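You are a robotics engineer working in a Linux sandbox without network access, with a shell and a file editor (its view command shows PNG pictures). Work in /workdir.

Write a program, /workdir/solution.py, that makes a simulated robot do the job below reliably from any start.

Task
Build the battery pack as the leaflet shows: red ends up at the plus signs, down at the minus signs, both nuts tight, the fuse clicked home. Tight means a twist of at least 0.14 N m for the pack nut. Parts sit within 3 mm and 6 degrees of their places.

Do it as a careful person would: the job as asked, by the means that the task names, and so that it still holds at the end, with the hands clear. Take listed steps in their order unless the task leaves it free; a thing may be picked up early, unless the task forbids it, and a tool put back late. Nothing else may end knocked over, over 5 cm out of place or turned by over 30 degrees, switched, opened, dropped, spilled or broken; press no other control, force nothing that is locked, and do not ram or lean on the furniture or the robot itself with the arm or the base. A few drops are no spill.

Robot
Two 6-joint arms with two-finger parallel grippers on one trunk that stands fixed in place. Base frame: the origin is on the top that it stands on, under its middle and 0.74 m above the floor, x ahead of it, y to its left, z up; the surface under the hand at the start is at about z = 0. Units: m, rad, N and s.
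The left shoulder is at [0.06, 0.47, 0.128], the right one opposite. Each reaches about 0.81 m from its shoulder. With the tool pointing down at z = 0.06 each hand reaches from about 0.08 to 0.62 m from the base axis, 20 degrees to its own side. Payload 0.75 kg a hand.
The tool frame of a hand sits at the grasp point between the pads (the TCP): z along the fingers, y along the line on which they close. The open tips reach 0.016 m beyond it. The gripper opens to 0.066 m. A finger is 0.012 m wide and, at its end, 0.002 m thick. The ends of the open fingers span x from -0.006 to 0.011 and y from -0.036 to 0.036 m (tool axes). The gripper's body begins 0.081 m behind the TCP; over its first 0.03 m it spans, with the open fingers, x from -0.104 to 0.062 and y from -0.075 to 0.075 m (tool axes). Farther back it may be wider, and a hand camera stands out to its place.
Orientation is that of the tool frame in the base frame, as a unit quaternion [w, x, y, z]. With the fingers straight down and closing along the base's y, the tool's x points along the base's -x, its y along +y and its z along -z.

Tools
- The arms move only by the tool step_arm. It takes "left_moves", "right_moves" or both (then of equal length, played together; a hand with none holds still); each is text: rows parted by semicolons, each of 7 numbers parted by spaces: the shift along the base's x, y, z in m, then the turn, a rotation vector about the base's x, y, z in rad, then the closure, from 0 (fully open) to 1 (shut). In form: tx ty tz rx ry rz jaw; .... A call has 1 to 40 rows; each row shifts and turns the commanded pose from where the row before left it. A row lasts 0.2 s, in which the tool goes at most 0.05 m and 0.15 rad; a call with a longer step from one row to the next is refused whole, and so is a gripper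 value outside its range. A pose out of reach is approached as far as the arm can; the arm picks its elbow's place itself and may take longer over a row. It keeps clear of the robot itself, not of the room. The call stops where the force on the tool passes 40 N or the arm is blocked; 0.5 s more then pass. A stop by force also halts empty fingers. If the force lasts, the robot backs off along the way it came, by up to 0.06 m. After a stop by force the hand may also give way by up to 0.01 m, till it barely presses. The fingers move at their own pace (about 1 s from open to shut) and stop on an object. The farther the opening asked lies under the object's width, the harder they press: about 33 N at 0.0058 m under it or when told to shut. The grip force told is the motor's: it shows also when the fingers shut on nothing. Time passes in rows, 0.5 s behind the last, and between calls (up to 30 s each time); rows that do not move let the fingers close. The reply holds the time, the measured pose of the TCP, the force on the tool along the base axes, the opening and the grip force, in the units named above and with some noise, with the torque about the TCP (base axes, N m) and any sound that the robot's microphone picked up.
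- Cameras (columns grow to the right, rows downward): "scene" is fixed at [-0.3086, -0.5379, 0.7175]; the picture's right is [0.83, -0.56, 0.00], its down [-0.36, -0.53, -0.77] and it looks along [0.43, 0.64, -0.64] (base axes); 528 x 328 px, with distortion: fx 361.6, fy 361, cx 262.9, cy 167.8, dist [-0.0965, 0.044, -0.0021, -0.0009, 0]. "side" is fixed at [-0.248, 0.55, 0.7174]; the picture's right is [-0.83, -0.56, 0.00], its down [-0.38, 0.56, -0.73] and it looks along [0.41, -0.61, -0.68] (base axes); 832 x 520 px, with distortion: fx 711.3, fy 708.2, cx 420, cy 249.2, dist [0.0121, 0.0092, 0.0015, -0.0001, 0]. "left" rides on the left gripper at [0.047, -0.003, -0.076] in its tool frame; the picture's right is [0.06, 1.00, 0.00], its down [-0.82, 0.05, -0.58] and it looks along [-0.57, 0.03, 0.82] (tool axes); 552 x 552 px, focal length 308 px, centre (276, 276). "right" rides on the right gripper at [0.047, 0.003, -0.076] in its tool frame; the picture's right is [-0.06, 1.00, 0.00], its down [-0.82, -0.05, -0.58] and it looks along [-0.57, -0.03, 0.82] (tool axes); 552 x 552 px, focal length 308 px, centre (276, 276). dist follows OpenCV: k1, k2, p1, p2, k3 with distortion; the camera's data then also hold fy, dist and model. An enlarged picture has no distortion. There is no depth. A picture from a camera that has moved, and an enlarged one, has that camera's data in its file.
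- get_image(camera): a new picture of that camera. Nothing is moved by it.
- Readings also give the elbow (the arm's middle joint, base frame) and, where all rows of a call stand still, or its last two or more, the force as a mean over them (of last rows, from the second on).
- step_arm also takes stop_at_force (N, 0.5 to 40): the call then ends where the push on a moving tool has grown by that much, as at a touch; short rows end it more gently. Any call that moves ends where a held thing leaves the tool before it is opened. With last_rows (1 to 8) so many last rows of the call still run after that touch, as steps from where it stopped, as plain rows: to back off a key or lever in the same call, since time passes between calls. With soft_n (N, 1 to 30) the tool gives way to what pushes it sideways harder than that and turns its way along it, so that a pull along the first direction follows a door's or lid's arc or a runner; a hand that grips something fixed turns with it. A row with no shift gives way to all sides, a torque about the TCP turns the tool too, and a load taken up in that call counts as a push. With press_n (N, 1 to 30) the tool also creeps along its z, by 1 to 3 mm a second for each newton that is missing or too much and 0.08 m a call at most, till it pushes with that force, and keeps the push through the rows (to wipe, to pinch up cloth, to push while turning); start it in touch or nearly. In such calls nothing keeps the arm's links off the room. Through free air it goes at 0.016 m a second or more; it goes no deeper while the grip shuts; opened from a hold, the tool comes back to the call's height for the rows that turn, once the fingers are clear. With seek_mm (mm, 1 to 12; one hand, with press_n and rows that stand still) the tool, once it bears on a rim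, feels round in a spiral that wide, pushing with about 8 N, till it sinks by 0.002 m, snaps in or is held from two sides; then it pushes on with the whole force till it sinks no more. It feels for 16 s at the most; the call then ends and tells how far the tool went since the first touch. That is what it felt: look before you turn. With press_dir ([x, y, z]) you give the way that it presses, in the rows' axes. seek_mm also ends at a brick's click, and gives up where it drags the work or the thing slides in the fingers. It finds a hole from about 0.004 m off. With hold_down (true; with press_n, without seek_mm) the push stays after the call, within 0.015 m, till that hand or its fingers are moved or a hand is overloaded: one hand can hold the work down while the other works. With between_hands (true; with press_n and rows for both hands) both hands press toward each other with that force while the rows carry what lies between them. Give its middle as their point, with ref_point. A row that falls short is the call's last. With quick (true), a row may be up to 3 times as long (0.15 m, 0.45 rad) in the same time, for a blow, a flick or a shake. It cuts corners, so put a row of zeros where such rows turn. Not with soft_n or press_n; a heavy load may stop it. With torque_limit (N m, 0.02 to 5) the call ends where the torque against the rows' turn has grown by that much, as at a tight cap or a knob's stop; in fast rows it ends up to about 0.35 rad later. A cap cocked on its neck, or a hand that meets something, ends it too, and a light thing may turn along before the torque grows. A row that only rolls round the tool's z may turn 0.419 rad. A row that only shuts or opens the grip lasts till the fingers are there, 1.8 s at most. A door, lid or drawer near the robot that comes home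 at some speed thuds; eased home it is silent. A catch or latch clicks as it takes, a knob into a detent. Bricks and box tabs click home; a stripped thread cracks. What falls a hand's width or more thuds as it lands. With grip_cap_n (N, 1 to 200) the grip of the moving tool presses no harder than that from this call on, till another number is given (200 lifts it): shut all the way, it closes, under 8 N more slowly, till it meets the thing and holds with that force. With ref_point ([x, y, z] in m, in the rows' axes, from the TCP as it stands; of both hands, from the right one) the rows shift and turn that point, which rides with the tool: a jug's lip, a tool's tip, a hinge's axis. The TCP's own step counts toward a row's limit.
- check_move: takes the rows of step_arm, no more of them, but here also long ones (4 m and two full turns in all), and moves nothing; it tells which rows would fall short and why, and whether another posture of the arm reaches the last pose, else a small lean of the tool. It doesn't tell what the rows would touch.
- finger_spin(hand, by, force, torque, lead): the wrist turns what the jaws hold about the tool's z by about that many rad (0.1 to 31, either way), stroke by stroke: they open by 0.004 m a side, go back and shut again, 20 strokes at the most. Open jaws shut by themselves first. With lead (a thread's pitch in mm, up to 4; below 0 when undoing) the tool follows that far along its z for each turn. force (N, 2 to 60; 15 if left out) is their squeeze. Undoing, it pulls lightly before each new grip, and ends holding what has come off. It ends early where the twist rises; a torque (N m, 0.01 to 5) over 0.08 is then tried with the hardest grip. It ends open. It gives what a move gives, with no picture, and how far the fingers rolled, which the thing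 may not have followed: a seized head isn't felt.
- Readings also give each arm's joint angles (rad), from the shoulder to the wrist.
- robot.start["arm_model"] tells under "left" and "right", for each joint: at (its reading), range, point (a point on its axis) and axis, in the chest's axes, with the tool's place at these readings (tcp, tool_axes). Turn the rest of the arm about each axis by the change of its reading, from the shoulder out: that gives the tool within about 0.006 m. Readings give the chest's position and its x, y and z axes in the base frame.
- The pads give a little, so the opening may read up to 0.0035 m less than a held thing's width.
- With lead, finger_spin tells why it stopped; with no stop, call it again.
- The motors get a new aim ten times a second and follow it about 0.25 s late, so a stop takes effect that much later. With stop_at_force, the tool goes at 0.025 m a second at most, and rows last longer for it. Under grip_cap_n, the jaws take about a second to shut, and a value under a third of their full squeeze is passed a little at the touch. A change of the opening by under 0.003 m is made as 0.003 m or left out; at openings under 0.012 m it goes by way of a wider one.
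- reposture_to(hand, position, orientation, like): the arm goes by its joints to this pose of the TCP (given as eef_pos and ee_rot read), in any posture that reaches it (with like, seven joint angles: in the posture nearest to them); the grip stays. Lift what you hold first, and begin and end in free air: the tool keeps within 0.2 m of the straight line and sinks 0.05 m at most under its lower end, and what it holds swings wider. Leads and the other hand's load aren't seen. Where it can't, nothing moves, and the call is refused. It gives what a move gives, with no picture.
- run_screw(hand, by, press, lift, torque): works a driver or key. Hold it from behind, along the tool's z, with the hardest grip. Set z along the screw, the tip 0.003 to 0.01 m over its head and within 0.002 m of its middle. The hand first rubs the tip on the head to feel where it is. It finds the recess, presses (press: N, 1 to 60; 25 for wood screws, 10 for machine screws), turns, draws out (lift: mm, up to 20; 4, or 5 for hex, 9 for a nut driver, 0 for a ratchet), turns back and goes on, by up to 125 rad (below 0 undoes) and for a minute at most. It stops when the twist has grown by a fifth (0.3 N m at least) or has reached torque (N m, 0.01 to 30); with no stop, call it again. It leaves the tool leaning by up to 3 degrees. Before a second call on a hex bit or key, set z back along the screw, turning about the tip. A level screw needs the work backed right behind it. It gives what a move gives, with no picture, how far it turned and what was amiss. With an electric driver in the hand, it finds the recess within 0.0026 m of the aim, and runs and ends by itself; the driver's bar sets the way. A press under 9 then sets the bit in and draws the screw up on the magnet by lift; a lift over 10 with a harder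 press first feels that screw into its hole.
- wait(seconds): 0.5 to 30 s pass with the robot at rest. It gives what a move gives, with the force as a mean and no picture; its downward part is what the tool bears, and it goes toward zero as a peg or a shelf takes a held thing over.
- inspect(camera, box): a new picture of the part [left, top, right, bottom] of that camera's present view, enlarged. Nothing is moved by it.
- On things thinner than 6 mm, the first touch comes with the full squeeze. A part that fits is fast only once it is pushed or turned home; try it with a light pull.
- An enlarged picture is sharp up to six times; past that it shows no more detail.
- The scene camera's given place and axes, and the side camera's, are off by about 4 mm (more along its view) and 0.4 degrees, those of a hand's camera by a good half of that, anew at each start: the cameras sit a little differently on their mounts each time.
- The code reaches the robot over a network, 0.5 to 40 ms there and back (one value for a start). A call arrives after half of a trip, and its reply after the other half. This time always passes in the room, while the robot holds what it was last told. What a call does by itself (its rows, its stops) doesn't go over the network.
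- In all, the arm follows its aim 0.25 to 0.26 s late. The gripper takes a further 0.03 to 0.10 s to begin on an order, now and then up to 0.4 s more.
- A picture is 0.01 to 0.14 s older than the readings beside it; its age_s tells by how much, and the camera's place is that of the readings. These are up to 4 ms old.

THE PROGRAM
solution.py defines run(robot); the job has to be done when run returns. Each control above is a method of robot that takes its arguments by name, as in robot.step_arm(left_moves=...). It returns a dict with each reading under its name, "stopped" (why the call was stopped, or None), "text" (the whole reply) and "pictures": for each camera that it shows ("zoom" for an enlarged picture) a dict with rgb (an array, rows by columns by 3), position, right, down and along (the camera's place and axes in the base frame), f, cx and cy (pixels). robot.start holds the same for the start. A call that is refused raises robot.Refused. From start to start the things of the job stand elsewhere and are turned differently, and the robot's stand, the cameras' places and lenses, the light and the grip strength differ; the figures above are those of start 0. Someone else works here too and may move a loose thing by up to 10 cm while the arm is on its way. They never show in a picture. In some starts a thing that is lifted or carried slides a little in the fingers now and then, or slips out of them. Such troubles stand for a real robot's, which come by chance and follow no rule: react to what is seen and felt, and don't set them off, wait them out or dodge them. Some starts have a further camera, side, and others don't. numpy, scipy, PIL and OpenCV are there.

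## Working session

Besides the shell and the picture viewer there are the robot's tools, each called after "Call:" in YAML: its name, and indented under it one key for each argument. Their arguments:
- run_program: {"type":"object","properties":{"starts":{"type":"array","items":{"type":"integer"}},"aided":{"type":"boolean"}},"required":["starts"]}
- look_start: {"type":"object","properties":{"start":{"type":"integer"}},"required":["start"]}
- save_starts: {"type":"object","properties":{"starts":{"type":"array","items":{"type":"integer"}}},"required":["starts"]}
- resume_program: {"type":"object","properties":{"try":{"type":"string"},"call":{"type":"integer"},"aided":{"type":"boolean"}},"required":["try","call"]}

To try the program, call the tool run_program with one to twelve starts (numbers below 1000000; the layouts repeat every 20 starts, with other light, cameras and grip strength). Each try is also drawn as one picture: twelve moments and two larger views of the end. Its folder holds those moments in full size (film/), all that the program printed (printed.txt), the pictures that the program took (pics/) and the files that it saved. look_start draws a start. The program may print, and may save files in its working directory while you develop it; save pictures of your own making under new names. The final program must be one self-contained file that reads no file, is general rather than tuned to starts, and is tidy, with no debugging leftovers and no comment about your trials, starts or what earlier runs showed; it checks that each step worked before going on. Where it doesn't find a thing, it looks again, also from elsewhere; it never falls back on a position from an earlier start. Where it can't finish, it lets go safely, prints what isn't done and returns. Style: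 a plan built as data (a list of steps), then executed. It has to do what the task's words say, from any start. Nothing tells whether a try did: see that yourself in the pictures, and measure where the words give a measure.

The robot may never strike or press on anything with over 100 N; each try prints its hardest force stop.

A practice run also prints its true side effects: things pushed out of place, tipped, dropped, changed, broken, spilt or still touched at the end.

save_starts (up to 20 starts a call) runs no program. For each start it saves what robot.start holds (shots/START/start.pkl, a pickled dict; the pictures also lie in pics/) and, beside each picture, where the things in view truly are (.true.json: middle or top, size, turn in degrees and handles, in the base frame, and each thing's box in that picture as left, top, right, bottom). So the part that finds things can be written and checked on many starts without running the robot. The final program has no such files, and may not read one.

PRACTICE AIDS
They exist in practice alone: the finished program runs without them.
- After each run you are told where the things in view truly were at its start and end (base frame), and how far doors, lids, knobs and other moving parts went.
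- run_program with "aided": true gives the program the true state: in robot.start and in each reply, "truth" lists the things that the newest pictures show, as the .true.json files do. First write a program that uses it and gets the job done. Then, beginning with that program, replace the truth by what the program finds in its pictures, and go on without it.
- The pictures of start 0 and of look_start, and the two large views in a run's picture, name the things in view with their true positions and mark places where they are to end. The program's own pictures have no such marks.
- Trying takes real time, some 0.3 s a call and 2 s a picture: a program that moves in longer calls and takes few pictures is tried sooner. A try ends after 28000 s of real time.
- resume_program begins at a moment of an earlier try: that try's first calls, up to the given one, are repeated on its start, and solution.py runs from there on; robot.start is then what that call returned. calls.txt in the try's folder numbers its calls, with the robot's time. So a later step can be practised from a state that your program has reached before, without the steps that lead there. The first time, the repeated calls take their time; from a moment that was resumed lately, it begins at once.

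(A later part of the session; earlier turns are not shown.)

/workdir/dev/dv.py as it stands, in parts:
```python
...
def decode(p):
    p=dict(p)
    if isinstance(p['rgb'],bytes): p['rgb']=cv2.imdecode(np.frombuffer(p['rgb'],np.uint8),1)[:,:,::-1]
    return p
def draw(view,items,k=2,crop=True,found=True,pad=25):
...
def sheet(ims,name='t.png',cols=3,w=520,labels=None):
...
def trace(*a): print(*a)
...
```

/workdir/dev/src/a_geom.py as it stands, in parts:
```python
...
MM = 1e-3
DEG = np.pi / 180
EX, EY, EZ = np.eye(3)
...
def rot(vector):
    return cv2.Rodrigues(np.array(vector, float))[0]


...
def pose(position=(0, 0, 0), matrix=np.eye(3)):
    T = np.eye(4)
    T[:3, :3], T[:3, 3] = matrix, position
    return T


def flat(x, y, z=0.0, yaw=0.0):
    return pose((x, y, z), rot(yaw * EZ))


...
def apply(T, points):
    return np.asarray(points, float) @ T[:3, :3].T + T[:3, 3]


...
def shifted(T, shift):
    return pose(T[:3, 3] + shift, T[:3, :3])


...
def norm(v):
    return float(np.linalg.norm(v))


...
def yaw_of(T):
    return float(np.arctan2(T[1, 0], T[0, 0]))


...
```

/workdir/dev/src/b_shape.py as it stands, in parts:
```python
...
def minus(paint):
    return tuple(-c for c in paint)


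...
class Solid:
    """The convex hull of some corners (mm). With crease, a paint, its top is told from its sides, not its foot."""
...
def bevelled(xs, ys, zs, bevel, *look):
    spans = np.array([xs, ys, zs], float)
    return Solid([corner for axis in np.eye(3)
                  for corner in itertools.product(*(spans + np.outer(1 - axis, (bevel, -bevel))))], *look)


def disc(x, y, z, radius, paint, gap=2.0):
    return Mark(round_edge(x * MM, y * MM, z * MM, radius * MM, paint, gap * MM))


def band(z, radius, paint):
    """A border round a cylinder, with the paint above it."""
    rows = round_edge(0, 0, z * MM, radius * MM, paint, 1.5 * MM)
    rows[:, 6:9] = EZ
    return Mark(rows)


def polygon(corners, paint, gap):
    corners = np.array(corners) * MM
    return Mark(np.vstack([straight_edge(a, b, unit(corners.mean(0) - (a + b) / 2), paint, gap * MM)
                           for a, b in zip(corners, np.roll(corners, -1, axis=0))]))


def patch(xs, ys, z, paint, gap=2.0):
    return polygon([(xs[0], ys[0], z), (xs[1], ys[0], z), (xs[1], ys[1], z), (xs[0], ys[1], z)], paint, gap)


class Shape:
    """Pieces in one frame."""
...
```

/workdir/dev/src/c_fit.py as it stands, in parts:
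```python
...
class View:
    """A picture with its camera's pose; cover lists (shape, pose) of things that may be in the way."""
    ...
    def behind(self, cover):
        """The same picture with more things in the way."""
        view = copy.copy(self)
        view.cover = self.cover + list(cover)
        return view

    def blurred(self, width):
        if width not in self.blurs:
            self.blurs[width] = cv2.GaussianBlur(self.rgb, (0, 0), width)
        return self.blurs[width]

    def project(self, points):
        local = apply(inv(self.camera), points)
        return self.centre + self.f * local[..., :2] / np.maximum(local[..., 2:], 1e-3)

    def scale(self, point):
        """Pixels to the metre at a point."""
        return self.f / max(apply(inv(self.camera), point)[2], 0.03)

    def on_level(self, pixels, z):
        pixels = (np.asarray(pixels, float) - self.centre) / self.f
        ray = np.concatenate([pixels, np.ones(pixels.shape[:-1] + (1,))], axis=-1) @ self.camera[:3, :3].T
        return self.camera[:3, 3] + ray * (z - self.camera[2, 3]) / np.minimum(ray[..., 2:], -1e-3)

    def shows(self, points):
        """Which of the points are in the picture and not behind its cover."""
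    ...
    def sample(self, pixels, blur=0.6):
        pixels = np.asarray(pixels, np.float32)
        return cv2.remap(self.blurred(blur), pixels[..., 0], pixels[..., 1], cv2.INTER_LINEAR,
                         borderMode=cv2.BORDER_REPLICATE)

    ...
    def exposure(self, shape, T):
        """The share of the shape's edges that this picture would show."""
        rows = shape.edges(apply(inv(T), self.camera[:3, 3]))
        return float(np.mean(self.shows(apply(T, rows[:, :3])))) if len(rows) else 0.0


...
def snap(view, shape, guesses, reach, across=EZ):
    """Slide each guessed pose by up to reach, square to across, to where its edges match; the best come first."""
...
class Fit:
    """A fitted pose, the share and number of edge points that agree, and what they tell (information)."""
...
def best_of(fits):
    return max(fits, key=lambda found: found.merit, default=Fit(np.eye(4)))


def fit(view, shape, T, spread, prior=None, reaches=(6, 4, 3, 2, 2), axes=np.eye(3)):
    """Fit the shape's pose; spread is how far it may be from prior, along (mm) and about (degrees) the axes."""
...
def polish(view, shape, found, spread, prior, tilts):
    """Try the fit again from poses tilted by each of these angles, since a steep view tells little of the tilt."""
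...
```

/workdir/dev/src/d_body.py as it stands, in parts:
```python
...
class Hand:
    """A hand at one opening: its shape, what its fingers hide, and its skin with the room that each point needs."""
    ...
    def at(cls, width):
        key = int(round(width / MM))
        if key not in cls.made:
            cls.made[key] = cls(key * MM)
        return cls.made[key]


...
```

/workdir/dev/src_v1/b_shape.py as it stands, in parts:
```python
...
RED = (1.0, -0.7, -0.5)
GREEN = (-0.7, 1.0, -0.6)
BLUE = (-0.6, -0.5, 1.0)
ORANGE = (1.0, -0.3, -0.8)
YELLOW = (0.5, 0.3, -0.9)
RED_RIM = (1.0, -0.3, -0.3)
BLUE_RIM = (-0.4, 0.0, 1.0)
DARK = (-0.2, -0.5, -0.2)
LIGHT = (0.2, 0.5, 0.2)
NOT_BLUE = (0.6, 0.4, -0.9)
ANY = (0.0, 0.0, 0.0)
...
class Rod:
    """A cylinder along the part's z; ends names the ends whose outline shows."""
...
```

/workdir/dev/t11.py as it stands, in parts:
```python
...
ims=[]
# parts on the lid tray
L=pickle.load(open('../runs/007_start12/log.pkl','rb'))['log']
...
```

View /workdir/dev/t.png

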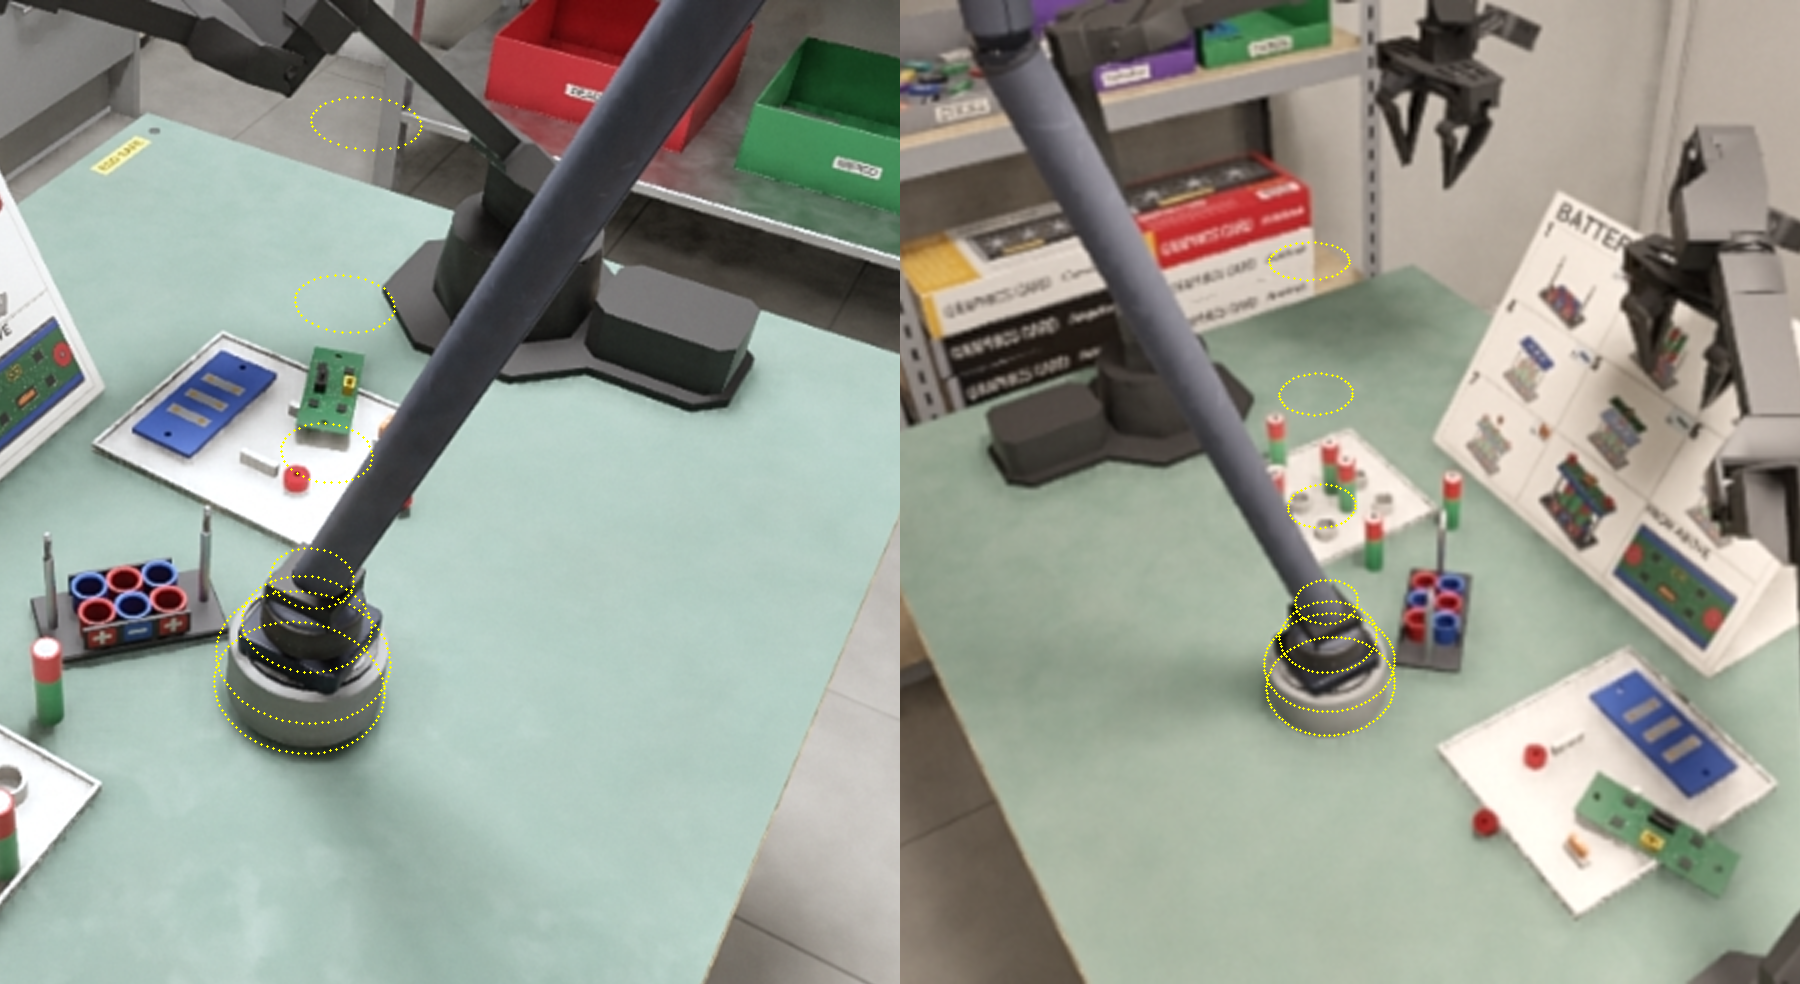

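```bash
cd /workdir/dev && cat > src/f_parts.py <<'E'
# ---------------------------------------------------------------- the parts (mm, each in its own frame)

SOCKETS = [(x, y) for y in (12, -12) for x in (0, -24, 24)]
POSTS = [(-52, 0), (52, 0)]
ON_SIDE, ON_FACE, OVER = rot(90 * DEG * EY), rot(90 * DEG * EX), rot(180 * DEG * EX)

# Colours as ranges of hue (degrees) with the least saturation.
HUES = {"red": (-22, 14, 0.3), "orange": (14, 38, 0.4), "yellow": (36, 64, 0.4), "green": (105, 165, 0.42),
        "blue": (203, 250, 0.38)}


def is_plus(x, y):
    return (x == 0) == (y > 0)


def holder_shape():
    pieces = [box((-62, 62), (-30, 30), (0, 6.5), DARK, crease=LIGHT)]
    for x, y in SOCKETS:
        paint = RED_RIM if is_plus(x, y) else BLUE_RIM
        pieces += [Rod(x, y, (6, 26.8), 12.1), disc(x, y, 28, 12.1, paint, 3), disc(x, y, 26.9, 9.25, minus(paint), 3)]
    for x, y in POSTS:
        pieces += [Rod(x, y, (20, 73), 3.45, ANY, (), 3), Rod(x, y, (76, 92.3), 2.5, ANY, (1,), 1)]
    return Shape(*pieces, box((-36, 36), (-26, -24), (6, 26)), box((-36, 36), (24, 26), (6, 26)))


def cell_shape():
    return Shape(Rod(0, 0, (-32.5, 9.6), 9, GREEN, (0,)), Rod(0, 0, (9.6, 31.1), 9, RED, (1,)), band(9.6, 9, RED),
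                 disc(0, 0, 32, 6.83, minus(RED)))


def plate_shape():
    strips = [patch((x - 5.2, x + 5.2), (-18.2, 18.2), 0.2, NOT_BLUE) for x in (-24, 0, 24)]
    dots = [disc(x, y, 0.4, 2.84, YELLOW) for x, y in SOCKETS]
    holes = [disc(x, y, 0, 2.8, NOT_BLUE, 1) for x, y in POSTS]
    return Shape(box((-62, 62), (-27, 27), (-3.2, 0), BLUE), box((-36, 36), (-24, 24), (-9.5, -3.2)), *strips, *dots, *holes)


def board_shape():
    chips = [box((x - 5, x + 5), (y - 4, y + 4), (0, 2), NOT_GREEN, 2) for x in (-29, 29) for y in (-11, 11)]
    holes = [disc(x, y, 0, 2.97, ANY, 1) for x, y in POSTS]
    return Shape(box((-62, 62), (-21, 21), (-1.5, 0), GREEN), box((-11.55, 11.55), (-13.65, -4.35), (0, 9), NOT_GREEN, 2),
                 box((-7.5, 7.5), (9, 17), (0, 9), YELLOW, 2), *chips, *holes)


def nut_shape():
    return Shape(Rod(0, 0, (-10.1, 0), 9.8, RED, gap=1.5), Rod(0, 0, (-13, -10.1), 6), disc(0, 0, 0, 2.76, (-1, 0.3, 0.3), 0.8))


def fuse_shape():
    return Shape(bevelled((-9.55, 9.55), (-2.5, 2.5), (-12, 0), 0.75, ORANGE, 1), box((-7.5, 7.5), (-0.4, 0.4), (-20, -12)))


def tray_shape(x, y, *fittings):
    rims = [box(xs, ys, (0, 9)) for side in (-1, 1)
            for xs, ys in (((side * x, side * (x - 3)), (-y, y)), ((-x, x), (side * y, side * (y - 3))))]
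    return Shape(box((-x, x), (-y, y), (0, 4)), *rims, *fittings, patch((-x, x), (-y, y), 9.2, WHITE, 6))


def leaflet_shape():
    face = [(0, -210, 0), (186, -210, 265), (186, 210, 265), (0, 210, 0)]
    return Shape(Solid(face + [(193, -210, 0), (193, 210, 0)]), polygon(np.array(face) - (0.5, 0, 0), WHITE, 10))


def lying(z, matrix=np.eye(3), turns=1, arc=360, middle=0):
    """The poses in which a thing rests at a height (mm), at so many turns about the vertical."""
    yaws = middle + arc * ((np.arange(turns) + 0.5) / turns - 0.5)
    return [pose((0, 0, z * MM), rot(yaw * DEG * EZ) @ matrix) for yaw in yaws]


class Kind:
    """What a kind of thing looks like and how it lies.

    It is sought where its colour shows at mark, within reach of that, in each of its rests; it may be rise higher or
    lower than such a rest and lean by so many degrees.
    """

    def __init__(self, name, count, shape, colour, mark, reach, rests, rise, lean):
        self.name, self.count, self.shape, self.colour, self.rests = name, count, shape, colour, rests
        self.mark, self.reach, self.lean = np.array(mark) * MM, reach * MM, lean
        self.spread = (30, 30, rise, lean, lean, 20)


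HOLDER = Kind("holder", 1, holder_shape(), "blue", (0, 0, 25), 36, [lying(0, turns=36)], 0.7, 0.2)
LEAFLET = Kind("leaflet", 1, leaflet_shape(), None, (0, 0, 0), 0, [lying(0, turns=9, arc=36)], 1, 0.2)
CELL_TRAY = Kind("cell tray", 1, tray_shape(80, 85), None, (0, 0, 4), 0, [lying(0, turns=15, arc=60)], 1, 0.2)
LID_TRAY = Kind("lid tray", 1, tray_shape(105, 90), None, (0, 0, 4), 0, [lying(0, turns=15, arc=60)], 1, 0.2)
CELL = Kind("cell", 6, cell_shape(), "red", (0, 0, 25), 12, [lying(35), lying(11, ON_SIDE, 24)], 2.5, 3)
BOARD = Kind("board", 1, board_shape(), "yellow", (0, 13, 7), 8, [lying(14, turns=36)], 5, 8)
PLATE = Kind("plate", 1, plate_shape(), "blue", (0, 0, 0), 55, [lying(14, turns=24, arc=180)], 2.5, 3)
NUT = Kind("nut", 2, nut_shape(), "red", (0, 0, -3), 8, [lying(16)], 2.5, 12)
FUSE = Kind("fuse", 1, fuse_shape(), "orange", (0, 0, -3), 6, [lying(24, turns=18, arc=180)], 1, 1.5)
FIXTURES = Shape(Rod(0, 0, (0, 45), 58), Rod(0, 0, (45, 115), 42),
                 Solid([(x + dx, dy, z) for x, z in ((0, 110), (-300, 500)) for dx in (-30, 30) for dy in (-25, 25)]),
                 *(Rod(60, y, zs, radius) for y in (-470, 470) for zs, radius in (((0, 15), 108), ((15, 190), 70))))
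E
cat > src/g_scene.py <<'E'
# ---------------------------------------------------------------- finding the things

SEEN, MISSED = 0.52, 0.3


class Thing:
    """A thing and where it is; doubted once a picture has failed to show it there."""

    def __init__(self, kind, T):
        self.kind, self.shape, self.pose = kind, kind.shape, T
        self.doubted, self.done = False, False

    def __str__(self):
        return self.kind.name

    @property
    def middle(self):
        return apply(self.pose, self.shape.middle)


def spots(view, kind, most=12):
    """Where on the table the kind's colour shows, the largest patches first (pixels)."""
    hue, saturation, value = cv2.split(cv2.cvtColor(view.blurred(0.6) / 255, cv2.COLOR_RGB2HSV))
    first, last, least = HUES[kind.colour]
    coloured = ((hue - first) % 360 < last - first) & (saturation > least) & (value > 0.15)
    size = 0.009 * view.scale(view.on_level(view.centre * (1, 0.5), 0))
    mass = cv2.GaussianBlur(coloured.astype(np.float32), (0, 0), max(0.45 * size, 1.0))
    peaks = np.argwhere((mass >= cv2.dilate(mass, np.ones((5, 5)))) & (mass > 0.22))
    peaks = peaks[np.argsort(-mass[tuple(peaks.T)])][:, ::-1].astype(float)
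    places = view.on_level(peaks, 0.01)
    chosen = []
    for pixel in peaks[view.shows(places) & on_table(places)]:
        if len(chosen) < most and all(norm(pixel - other) > 1.3 * size for other in chosen):
            chosen.append(pixel)
    return chosen


def on_table(points):
    return (np.abs(points[..., 1]) < 0.55) & (points[..., 0] > -0.25) & (points[..., 0] < 0.62)


def refine(view, kind, guesses, reach, spread=None, tries=2):
    """The best fit of a thing that lies within reach of one of the guessed poses."""
    spread = kind.spread if spread is None else spread
    fits = []
    for T in snap(view, kind.shape, guesses, reach)[:tries]:
        wide = np.clip(0.003 * view.scale(T[:3, 3]), 4, 14)
        fits.append((fit(view, kind.shape, T, spread, reaches=(*np.geomspace(wide, 2, 5), 2)), T))
    found, T = max(fits, key=lambda pair: pair[0].merit, default=(Fit(guesses[0]), None))
    if spread[3] >= 4 and found.share > 0.2:
        found = polish(view, kind.shape, found, spread, T, [spread[3] * share for share in (1.2, 0.5, 0.2)])
    return found


def identify(view, kind, pixel, spread=None):
    """The best fit of a kind of thing whose colour shows at this pixel."""
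    fits = []
    for rest in kind.rests:
        marks = [apply(T, kind.mark) for T in rest]
        guesses = [shifted(T, view.on_level(pixel, mark[2]) - mark) for T, mark in zip(rest, marks)]
        fits.append(refine(view, kind, guesses, kind.reach, spread))
    return best_of(fits)


def find_white(views, kind):
    """The best fit of a large white thing, tried all over the table."""
    fits = []
    for view in views:
        rest = kind.rests[0]
        middles = [(x, y, 0) for x in np.arange(0.1, 0.56, 0.09) for y in ((-0.04, 0.04) if kind is LEAFLET else np.arange(-0.27, 0.28, 0.09))]
        guesses = [shifted(T, middle) for middle in middles for T in rest[1::3] if view.exposure(kind.shape, shifted(T, middle)) > 0.3]
        for T in snap(view, kind.shape, guesses, 0.064)[:3] if guesses else ():
            fits.append(refine(view, kind, [T @ flat(0, 0, 0, turn * DEG) for turn in range(-8, 9, 2)], 0.015))
    return max(fits, key=lambda found: found.share * np.sqrt(found.count), default=Fit(np.eye(4)))


class Scene:
    """What is known of the things on the table."""

    def __init__(self):
        self.things = []

    def all(self, kind):
        return [thing for thing in self.things if thing.kind is kind]

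    def cover(self, *without):
        return [(FIXTURES, np.eye(4))] + [(thing.shape, thing.pose) for thing in self.things if thing not in without
                                          and not thing.doubted and thing.kind not in (CELL_TRAY, LID_TRAY)]

    def lacks(self, kind):
        return kind.count - sum(not thing.doubted for thing in self.all(kind))

    def enter(self, kind, T):
        """Note a thing that was found: it is the nearest doubted one of its kind, else a new one."""
        doubted = [thing for thing in self.all(kind) if thing.doubted]
        if doubted:
            thing = min(doubted, key=lambda thing: norm(thing.pose[:3, 3] - T[:3, 3]))
            thing.pose, thing.doubted = T, False
        else:
            self.things.append(Thing(kind, T))

    def search(self, view, kinds):
        """Look for missing things of these kinds wherever their colour shows and no known thing accounts for it."""
        for kind in kinds:
            tried = []
            while self.lacks(kind) > 0:
                free = view.behind(self.cover())
                fresh = [pixel for pixel in spots(free, kind) if all(norm(pixel - other) > 2 for other in tried)]
                if not fresh or len(tried) > 2 * kind.count + 3:
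                    break
                tried.append(fresh[0])
                found = identify(free, kind, fresh[0])
                trace("  try", kind.name, fresh[0], found.share, found.count, found.pose[:3, 3] / MM, found.pose[2, 2])  #dev
                if found.merit > SEEN and found.count > 25:
                    self.enter(kind, found.pose)
E
cat > t19.py <<'E'
exec(open('dv.py').read())
import time
def load(s,label):
    L=pickle.load(open(f'../runs/010_start{s}/log.pkl','rb'))
    return L,[View(decode(v),v['camera'],[(Hand.at(.066).cover,v['cover'][0])]) for v in L['views'] if v['label']==label]
ims=[];lab=[]
for s in map(int,sys.argv[1].split(',')):
    L,V=load(s,'survey'); sc=Scene(); t0=time.time(); print('==',s)
    for k in (LEAFLET,LID_TRAY,CELL_TRAY):
        F=find_white([v.behind(sc.cover()) for v in V],k); print(k.name,F.share,F.count,F.pose[:3,3]*1e3,yaw_of(F.pose)/DEG,round(time.time()-t0,1)); sc.enter(k,F.pose)
    for k in (HOLDER,CELL,BOARD,PLATE,NUT,FUSE):
        for v in V: sc.search(v,[k])
    print('lacks',{k.name:sc.lacks(k) for k in (HOLDER,CELL,BOARD,PLATE,NUT,FUSE)},round(time.time()-t0,1))
    for v in V: ims.append(draw(v,[(t.shape,t.pose) for t in sc.things],1,crop=False)); lab.append(s)
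sheet(ims,cols=4,w=480,labels=lab)
E
python t19.py 0,7,15
```

```text
== 0
leaflet 0.7142857142857143 55 [283.93  34.71  -0.  ] -0.3223542096295715 3.1
lid tray 0.9384615384615385 122 [ 141.62 -198.6     0.81] -1.4156461449237248 11.1
cell tray 0.9636363636363636 106 [136.6  224.81   0.03] 0.3171494967076425 19.1
  try holder [ 98. 170.] 0.8197424892703863 382 [123.42  16.13   0.06] 0.9999987219748233
  try cell [184. 230.] 0.875 84 [216.22 119.31  34.28] 0.9997611722425421
  try cell [345. 153.] 0.7218045112781954 96 [117.3  297.92  35.73] 0.9999598137921942
  try cell [168. 142.] 0.7518796992481203 100 [117.69 111.58  35.51] 0.9999313282366857
  try cell [279. 173.] 0.696969696969697 92 [142.89 230.19  35.72] 0.9999475225392235
  try cell [248. 169.] 0.75 99 [141.12 196.16  35.77] 0.9999638278684914
  try cell [272.  91.] 0.6106870229007634 80 [ 70.6  216.68  36.77] 0.9999893095452738
  try plate [327. 211.] 0.9371584699453552 343 [ 202.07 -199.75   13.12] 0.9999670437081292
  try nut [298.  26.] 1.0 77 [  25.3  -187.4    14.02] 0.891442684557491
  try nut [325. 108.] 1.0 77 [  97.41 -160.95   15.38] 0.9875849824266133
lacks {'holder': 0, 'cell': 0, 'board': 1, 'plate': 0, 'nut': 0, 'fuse': 1} 25.1
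== 7
leaflet 1.0 59 [453.9   83.51  -0.  ] 4.0838886582527225 3.7
lid tray 0.9339622641509434 99 [ 290.24 -144.13   -1.04] 0.08742823498531838 14.9
cell tray 0.9272727272727272 102 [297.2  252.09  -0.19] -0.011971539787574119 25.3
  try holder [362. 293.] 0.17314487632508835 49 [338.93 -66.78  -0.02] 0.999999971911834
  try holder [325. 289.] 0.21912350597609562 110 [ 349.56 -153.21   -0.05] 0.999999506725109
  try holder [340. 287.] 0.1547911547911548 63 [ 305.34 -121.02   -0.02] 0.9999999524563494
  try holder [340. 300.] 0.20916334661354583 105 [ 349.61 -153.22   -0.05] 0.9999995095410149
  try holder [310. 287.] 0.16895874263261296 86 [ 320.22 -179.59    0.04] 0.9999999788373599
  try holder [396. 345.] 0.1588785046728972 17 [441.75   0.03   0.  ] 0.9999999999779972
  try holder [119. 114.] 0.8372549019607843 427 [281.74  58.73   0.37] 0.9999869687007751
  try cell [361. 232.] 0.7663551401869159 82 [205.8  332.18  34.54] 0.9997202368228896
  try cell [331. 323.] 0.7518796992481203 100 [354.88 319.45  34.36] 0.9995869716622897
  try cell [253. 289.] 0.917910447761194 123 [299.89 202.29  34.23] 0.9998235527309266
  try cell [280. 291.] 0.8880597014925373 119 [301.03 238.48  34.12] 0.9998004746747808
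  try cell [219. 249.] 0.7969924812030075 106 [239.81 158.03  34.22] 0.9996942249936045
  try cell [250. 225.] 0.9097744360902256 121 [205.77 197.67  34.73] 0.999800401491654
  try board [274. 304.] 0.8461538461538461 253 [ 343.78 -232.3     7.47] 0.9893894084892152
  try plate [362. 293.] 0.7657657657657657 255 [ 350.16 -143.68   11.73] 0.9993557428165767
  try nut [351. 187.] 1.0 77 [ 173.7  -129.44   15.02] 0.9204132816379784
  try nut [428.  73.] 0.935064935064935 72 [245.57 -69.73  14.33] 0.964202590811322
  try fuse [300. 224.] 0.6323529411764706 43 [ 218.24 -193.44   23.88] 0.9999731543933716
lacks {'holder': 0, 'cell': 0, 'board': 0, 'plate': 0, 'nut': 0, 'fuse': 0} 40.8
== 15
leaflet 0.98 49 [389.57  -2.49  -0.  ] -2.0888843271252195 2.8
lid tray 1.0 82 [ 238.04 -155.4    -0.11] -2.765569909990982 12.4
cell tray 0.9636363636363636 106 [242.52 255.23   1.06] -0.48426091414154593 21.3
  try holder [292. 263.] 0.1787819253438114 91 [ 280.17 -190.79   -0.1 ] 0.9999994864272318
  try holder [354. 261.] 0.17708333333333334 68 [ 290.31 -101.49    0.03] 0.9999999996860005
  try holder [331. 255.] 0.18359375 94 [ 275.15 -179.28   -0.04] 0.999999936767509
  try holder [315. 255.] 0.17450980392156862 89 [ 260.7  -189.95    0.08] 0.9999996428981269
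  try holder [330. 274.] 0.2632612966601179 134 [ 305.48 -156.38    0.02] 0.9999998079662759
  try holder [314. 274.] 0.275049115913556 140 [ 305.55 -156.09   -0.11] 0.999999698543218
  try holder [115.  92.] 0.3834745762711864 181 [280.97  43.5    0.14] 0.9999998475130388
  try holder [37. 65.] 0.7516778523489933 336 [275.21  19.73   0.1 ] 0.9999962365415512
  try cell [362. 309.] 0.7686567164179104 103 [328.82 349.45  34.61] 0.9991988113299773
  try cell [315. 270.] 0.6940298507462687 93 [264.38 274.62  34.11] 0.9996396998788957
  try cell [317. 297.] 0.6434782608695652 74 [308.49 283.4   34.65] 0.999814623562578
  try cell [248. 314.] 0.7946428571428571 89 [352.91 194.47  10.89] -0.0008533852683562362
  try cell [316. 184.] 0.7218045112781954 96 [151.45 266.2   35.23] 0.9998121803115524
  try cell [ 12. 185.] 0.28846153846153844 15 [ 167.6  -128.03   11.18] 0.015846517456581843
  try cell [341. 162.] 0.3157894736842105 42 [ 141.73 -147.17   34.33] 0.9992941516566587
  try cell [374. 176.] 0.291044776119403 39 [161.49 -73.22  11.08] 0.0012935249442922406
  try cell [431.  40.] 0.6766917293233082 90 [208.68 349.66  35.73] 0.9997951532001126
  try board [389. 132.] 0.9835526315789473 299 [129.09 -99.59  13.14] 0.9735944281862517
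  try plate [292. 263.] 0.9972677595628415 365 [ 298.04 -158.31   13.13] 0.9999793335797663
  try nut [ 12. 185.] 1.0 18 [167.58 -96.7   16.08] 0.9994117838643205
  try nut [341. 162.] 0.948051948051948 73 [ 150.18 -141.07   15.05] 0.9593296110186602
  try nut [374. 176.] 1.0 37 [166.08 -94.73  15.91] 0.9877515631255595
  try fuse [290. 176.] 0.9411764705882353 64 [ 163.03 -202.22   23.85] 0.9998632982506149
lacks {'holder': 0, 'cell': 0, 'board': 0, 'plate': 0, 'nut': 0, 'fuse': 0} 35.2
```

View /workdir/dev/t.png

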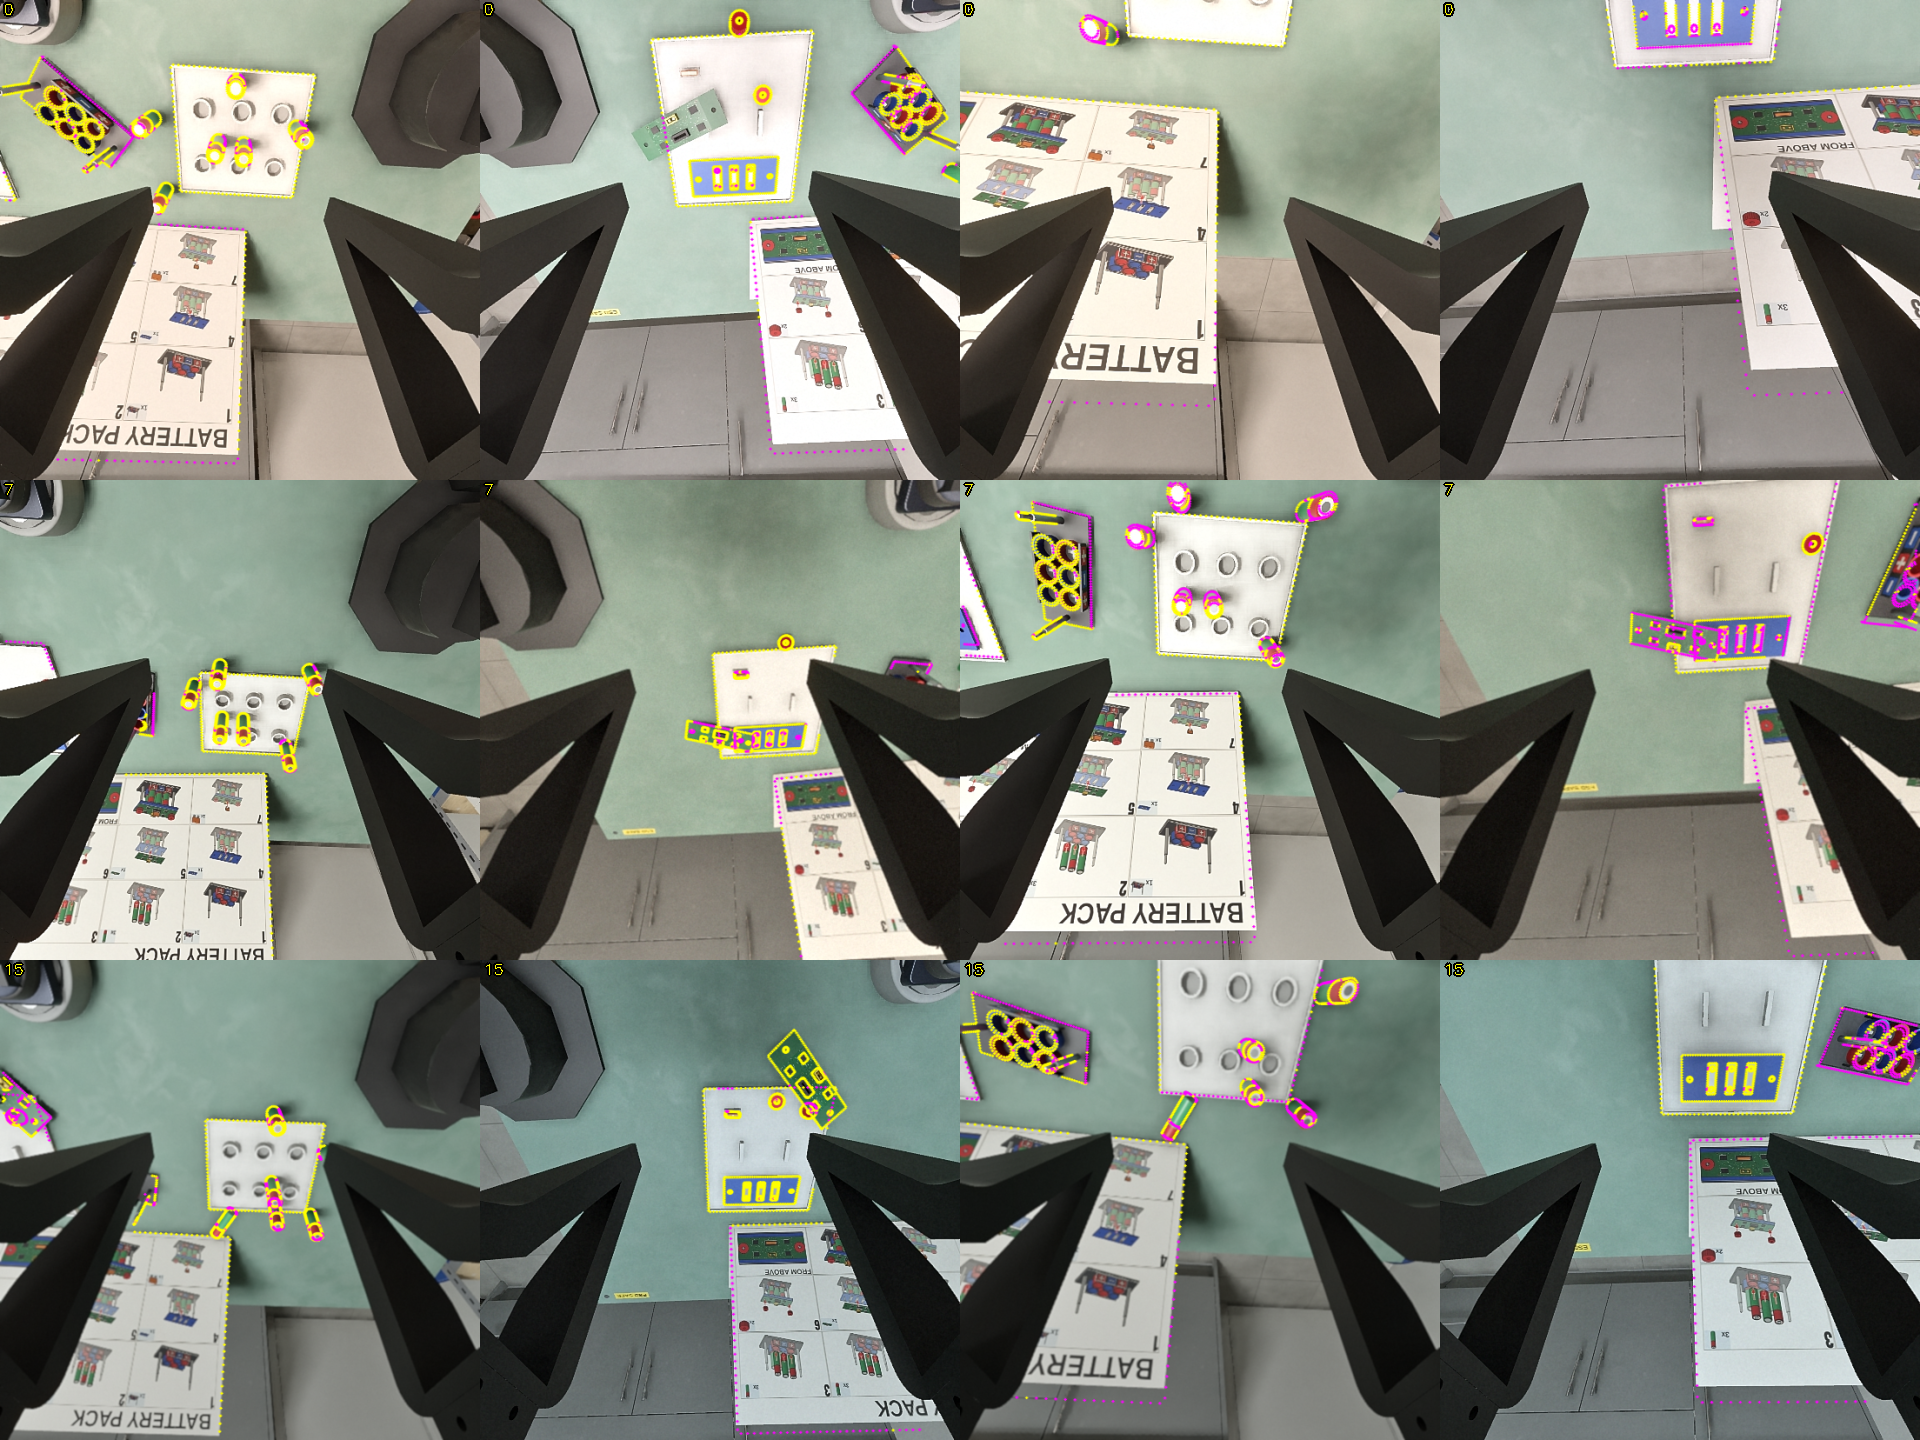

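```bash
cd /workdir/dev && cat > t20.py <<'E'
exec(open('dv.py').read())
def load(s,label):
    L=pickle.load(open(f'../runs/010_start{s}/log.pkl','rb'))
    return L,[View(decode(v),v['camera'],[(Hand.at(.066).cover,v['cover'][0])]) for v in L['views'] if v['label']==label]
ims=[]
def ortho(v,T,z,h=110,k=3):
    g=np.arange(-h*k,h*k)/k*MM; P=np.stack(np.meshgrid(g,-g),-1); P=apply(T,np.dstack([P,np.full(P.shape[:2],z*MM)]))
    im=v.sample(v.project(P)).astype(np.uint8)[:,:,::-1].copy()
    for x in range(-100,101,20):
        for y in range(-100,101,20): cv2.circle(im,((x+h)*k,(h-y)*k),1,(0,0,255),-1)
    cv2.circle(im,(h*k,h*k),4,(255,0,0),1); return im
L,V=load(7,'survey')
ims.append(ortho(V[2],refine(V[2],CELL_TRAY,[flat(.297,.252)],.01).pose,18)); ims.append(ortho(V[3],refine(V[3],LID_TRAY,[flat(.29,-.144)],.01).pose,16))
L,V=load(15,'survey'); ims.append(ortho(V[1],refine(V[1],LID_TRAY,[flat(.238,-.155,0,-.05)],.01).pose,16))
cv2.imwrite('t.png',np.hstack(ims))
def leaf(d): return Shape(polygon([(0,-d['w'],d['z0']),(d['x'],-d['w'],d['z']),(d['x'],d['w'],d['z']),(0,d['w'],d['z0'])],WHITE,10))
from scipy.optimize import least_squares
for s in (0,7,15):
    L,V=load(s,'survey'); t=[t for t in L['truth'] if 'leaflet' in t['name']][0]; T=flat(*t['centre'][:2],0,(t['yaw']+90)*DEG)@flat(-.0965,0); print(T[:3,3],t['yaw'])
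    for x,z in((186,265),(186,255),(193,265),(193,258),(170,250),(175,255),(193,250)):
        S=leaf(dict(w=210,x=x,z=z,z0=2)); print(x,z,[round(fit(v,S,snap(v,S,[T],.015)[0],(30,30,2,.3,.3,5)).share,2) for v in V])
E
python t20.py
```

```text
[0.28 0.03 0.  ] -91.0
186 265 [0.67, 0.5, 0.78, 0.52]
186 255 [1.0, 0.81, 0.75, 0.5]
193 265 [0.66, 0.49, 0.76, 0.48]
193 258 [1.0, 0.78, 0.74, 0.51]
170 250 [0.84, 0.49, 0.95, 0.72]
175 255 [1.0, 0.79, 0.99, 0.63]
193 250 [1.0, 0.81, 0.88, 0.47]
[0.44 0.08 0.  ] -86.0
186 265 [1.0, 0.79, 0.57, 0.5]
186 255 [1.0, 0.79, 0.93, 0.7]
193 265 [1.0, 0.79, 0.55, 0.5]
193 258 [1.0, 0.79, 0.74, 0.49]
170 250 [1.0, 0.81, 0.76, 0.5]
175 255 [1.0, 0.8, 1.0, 0.72]
193 250 [1.0, 0.8, 0.87, 0.73]
[ 0.38 -0.    0.  ] -92.0
186 265 [0.98, 0.54, 0.81, 0.6]
186 255 [0.99, 0.91, 1.0, 0.83]
193 265 [0.98, 0.54, 0.8, 0.59]
193 258 [0.99, 0.91, 0.77, 0.59]
170 250 [0.79, 0.57, 0.9, 0.61]
175 255 [0.99, 0.91, 1.0, 0.85]
193 250 [0.99, 0.9, 0.99, 0.84]
```

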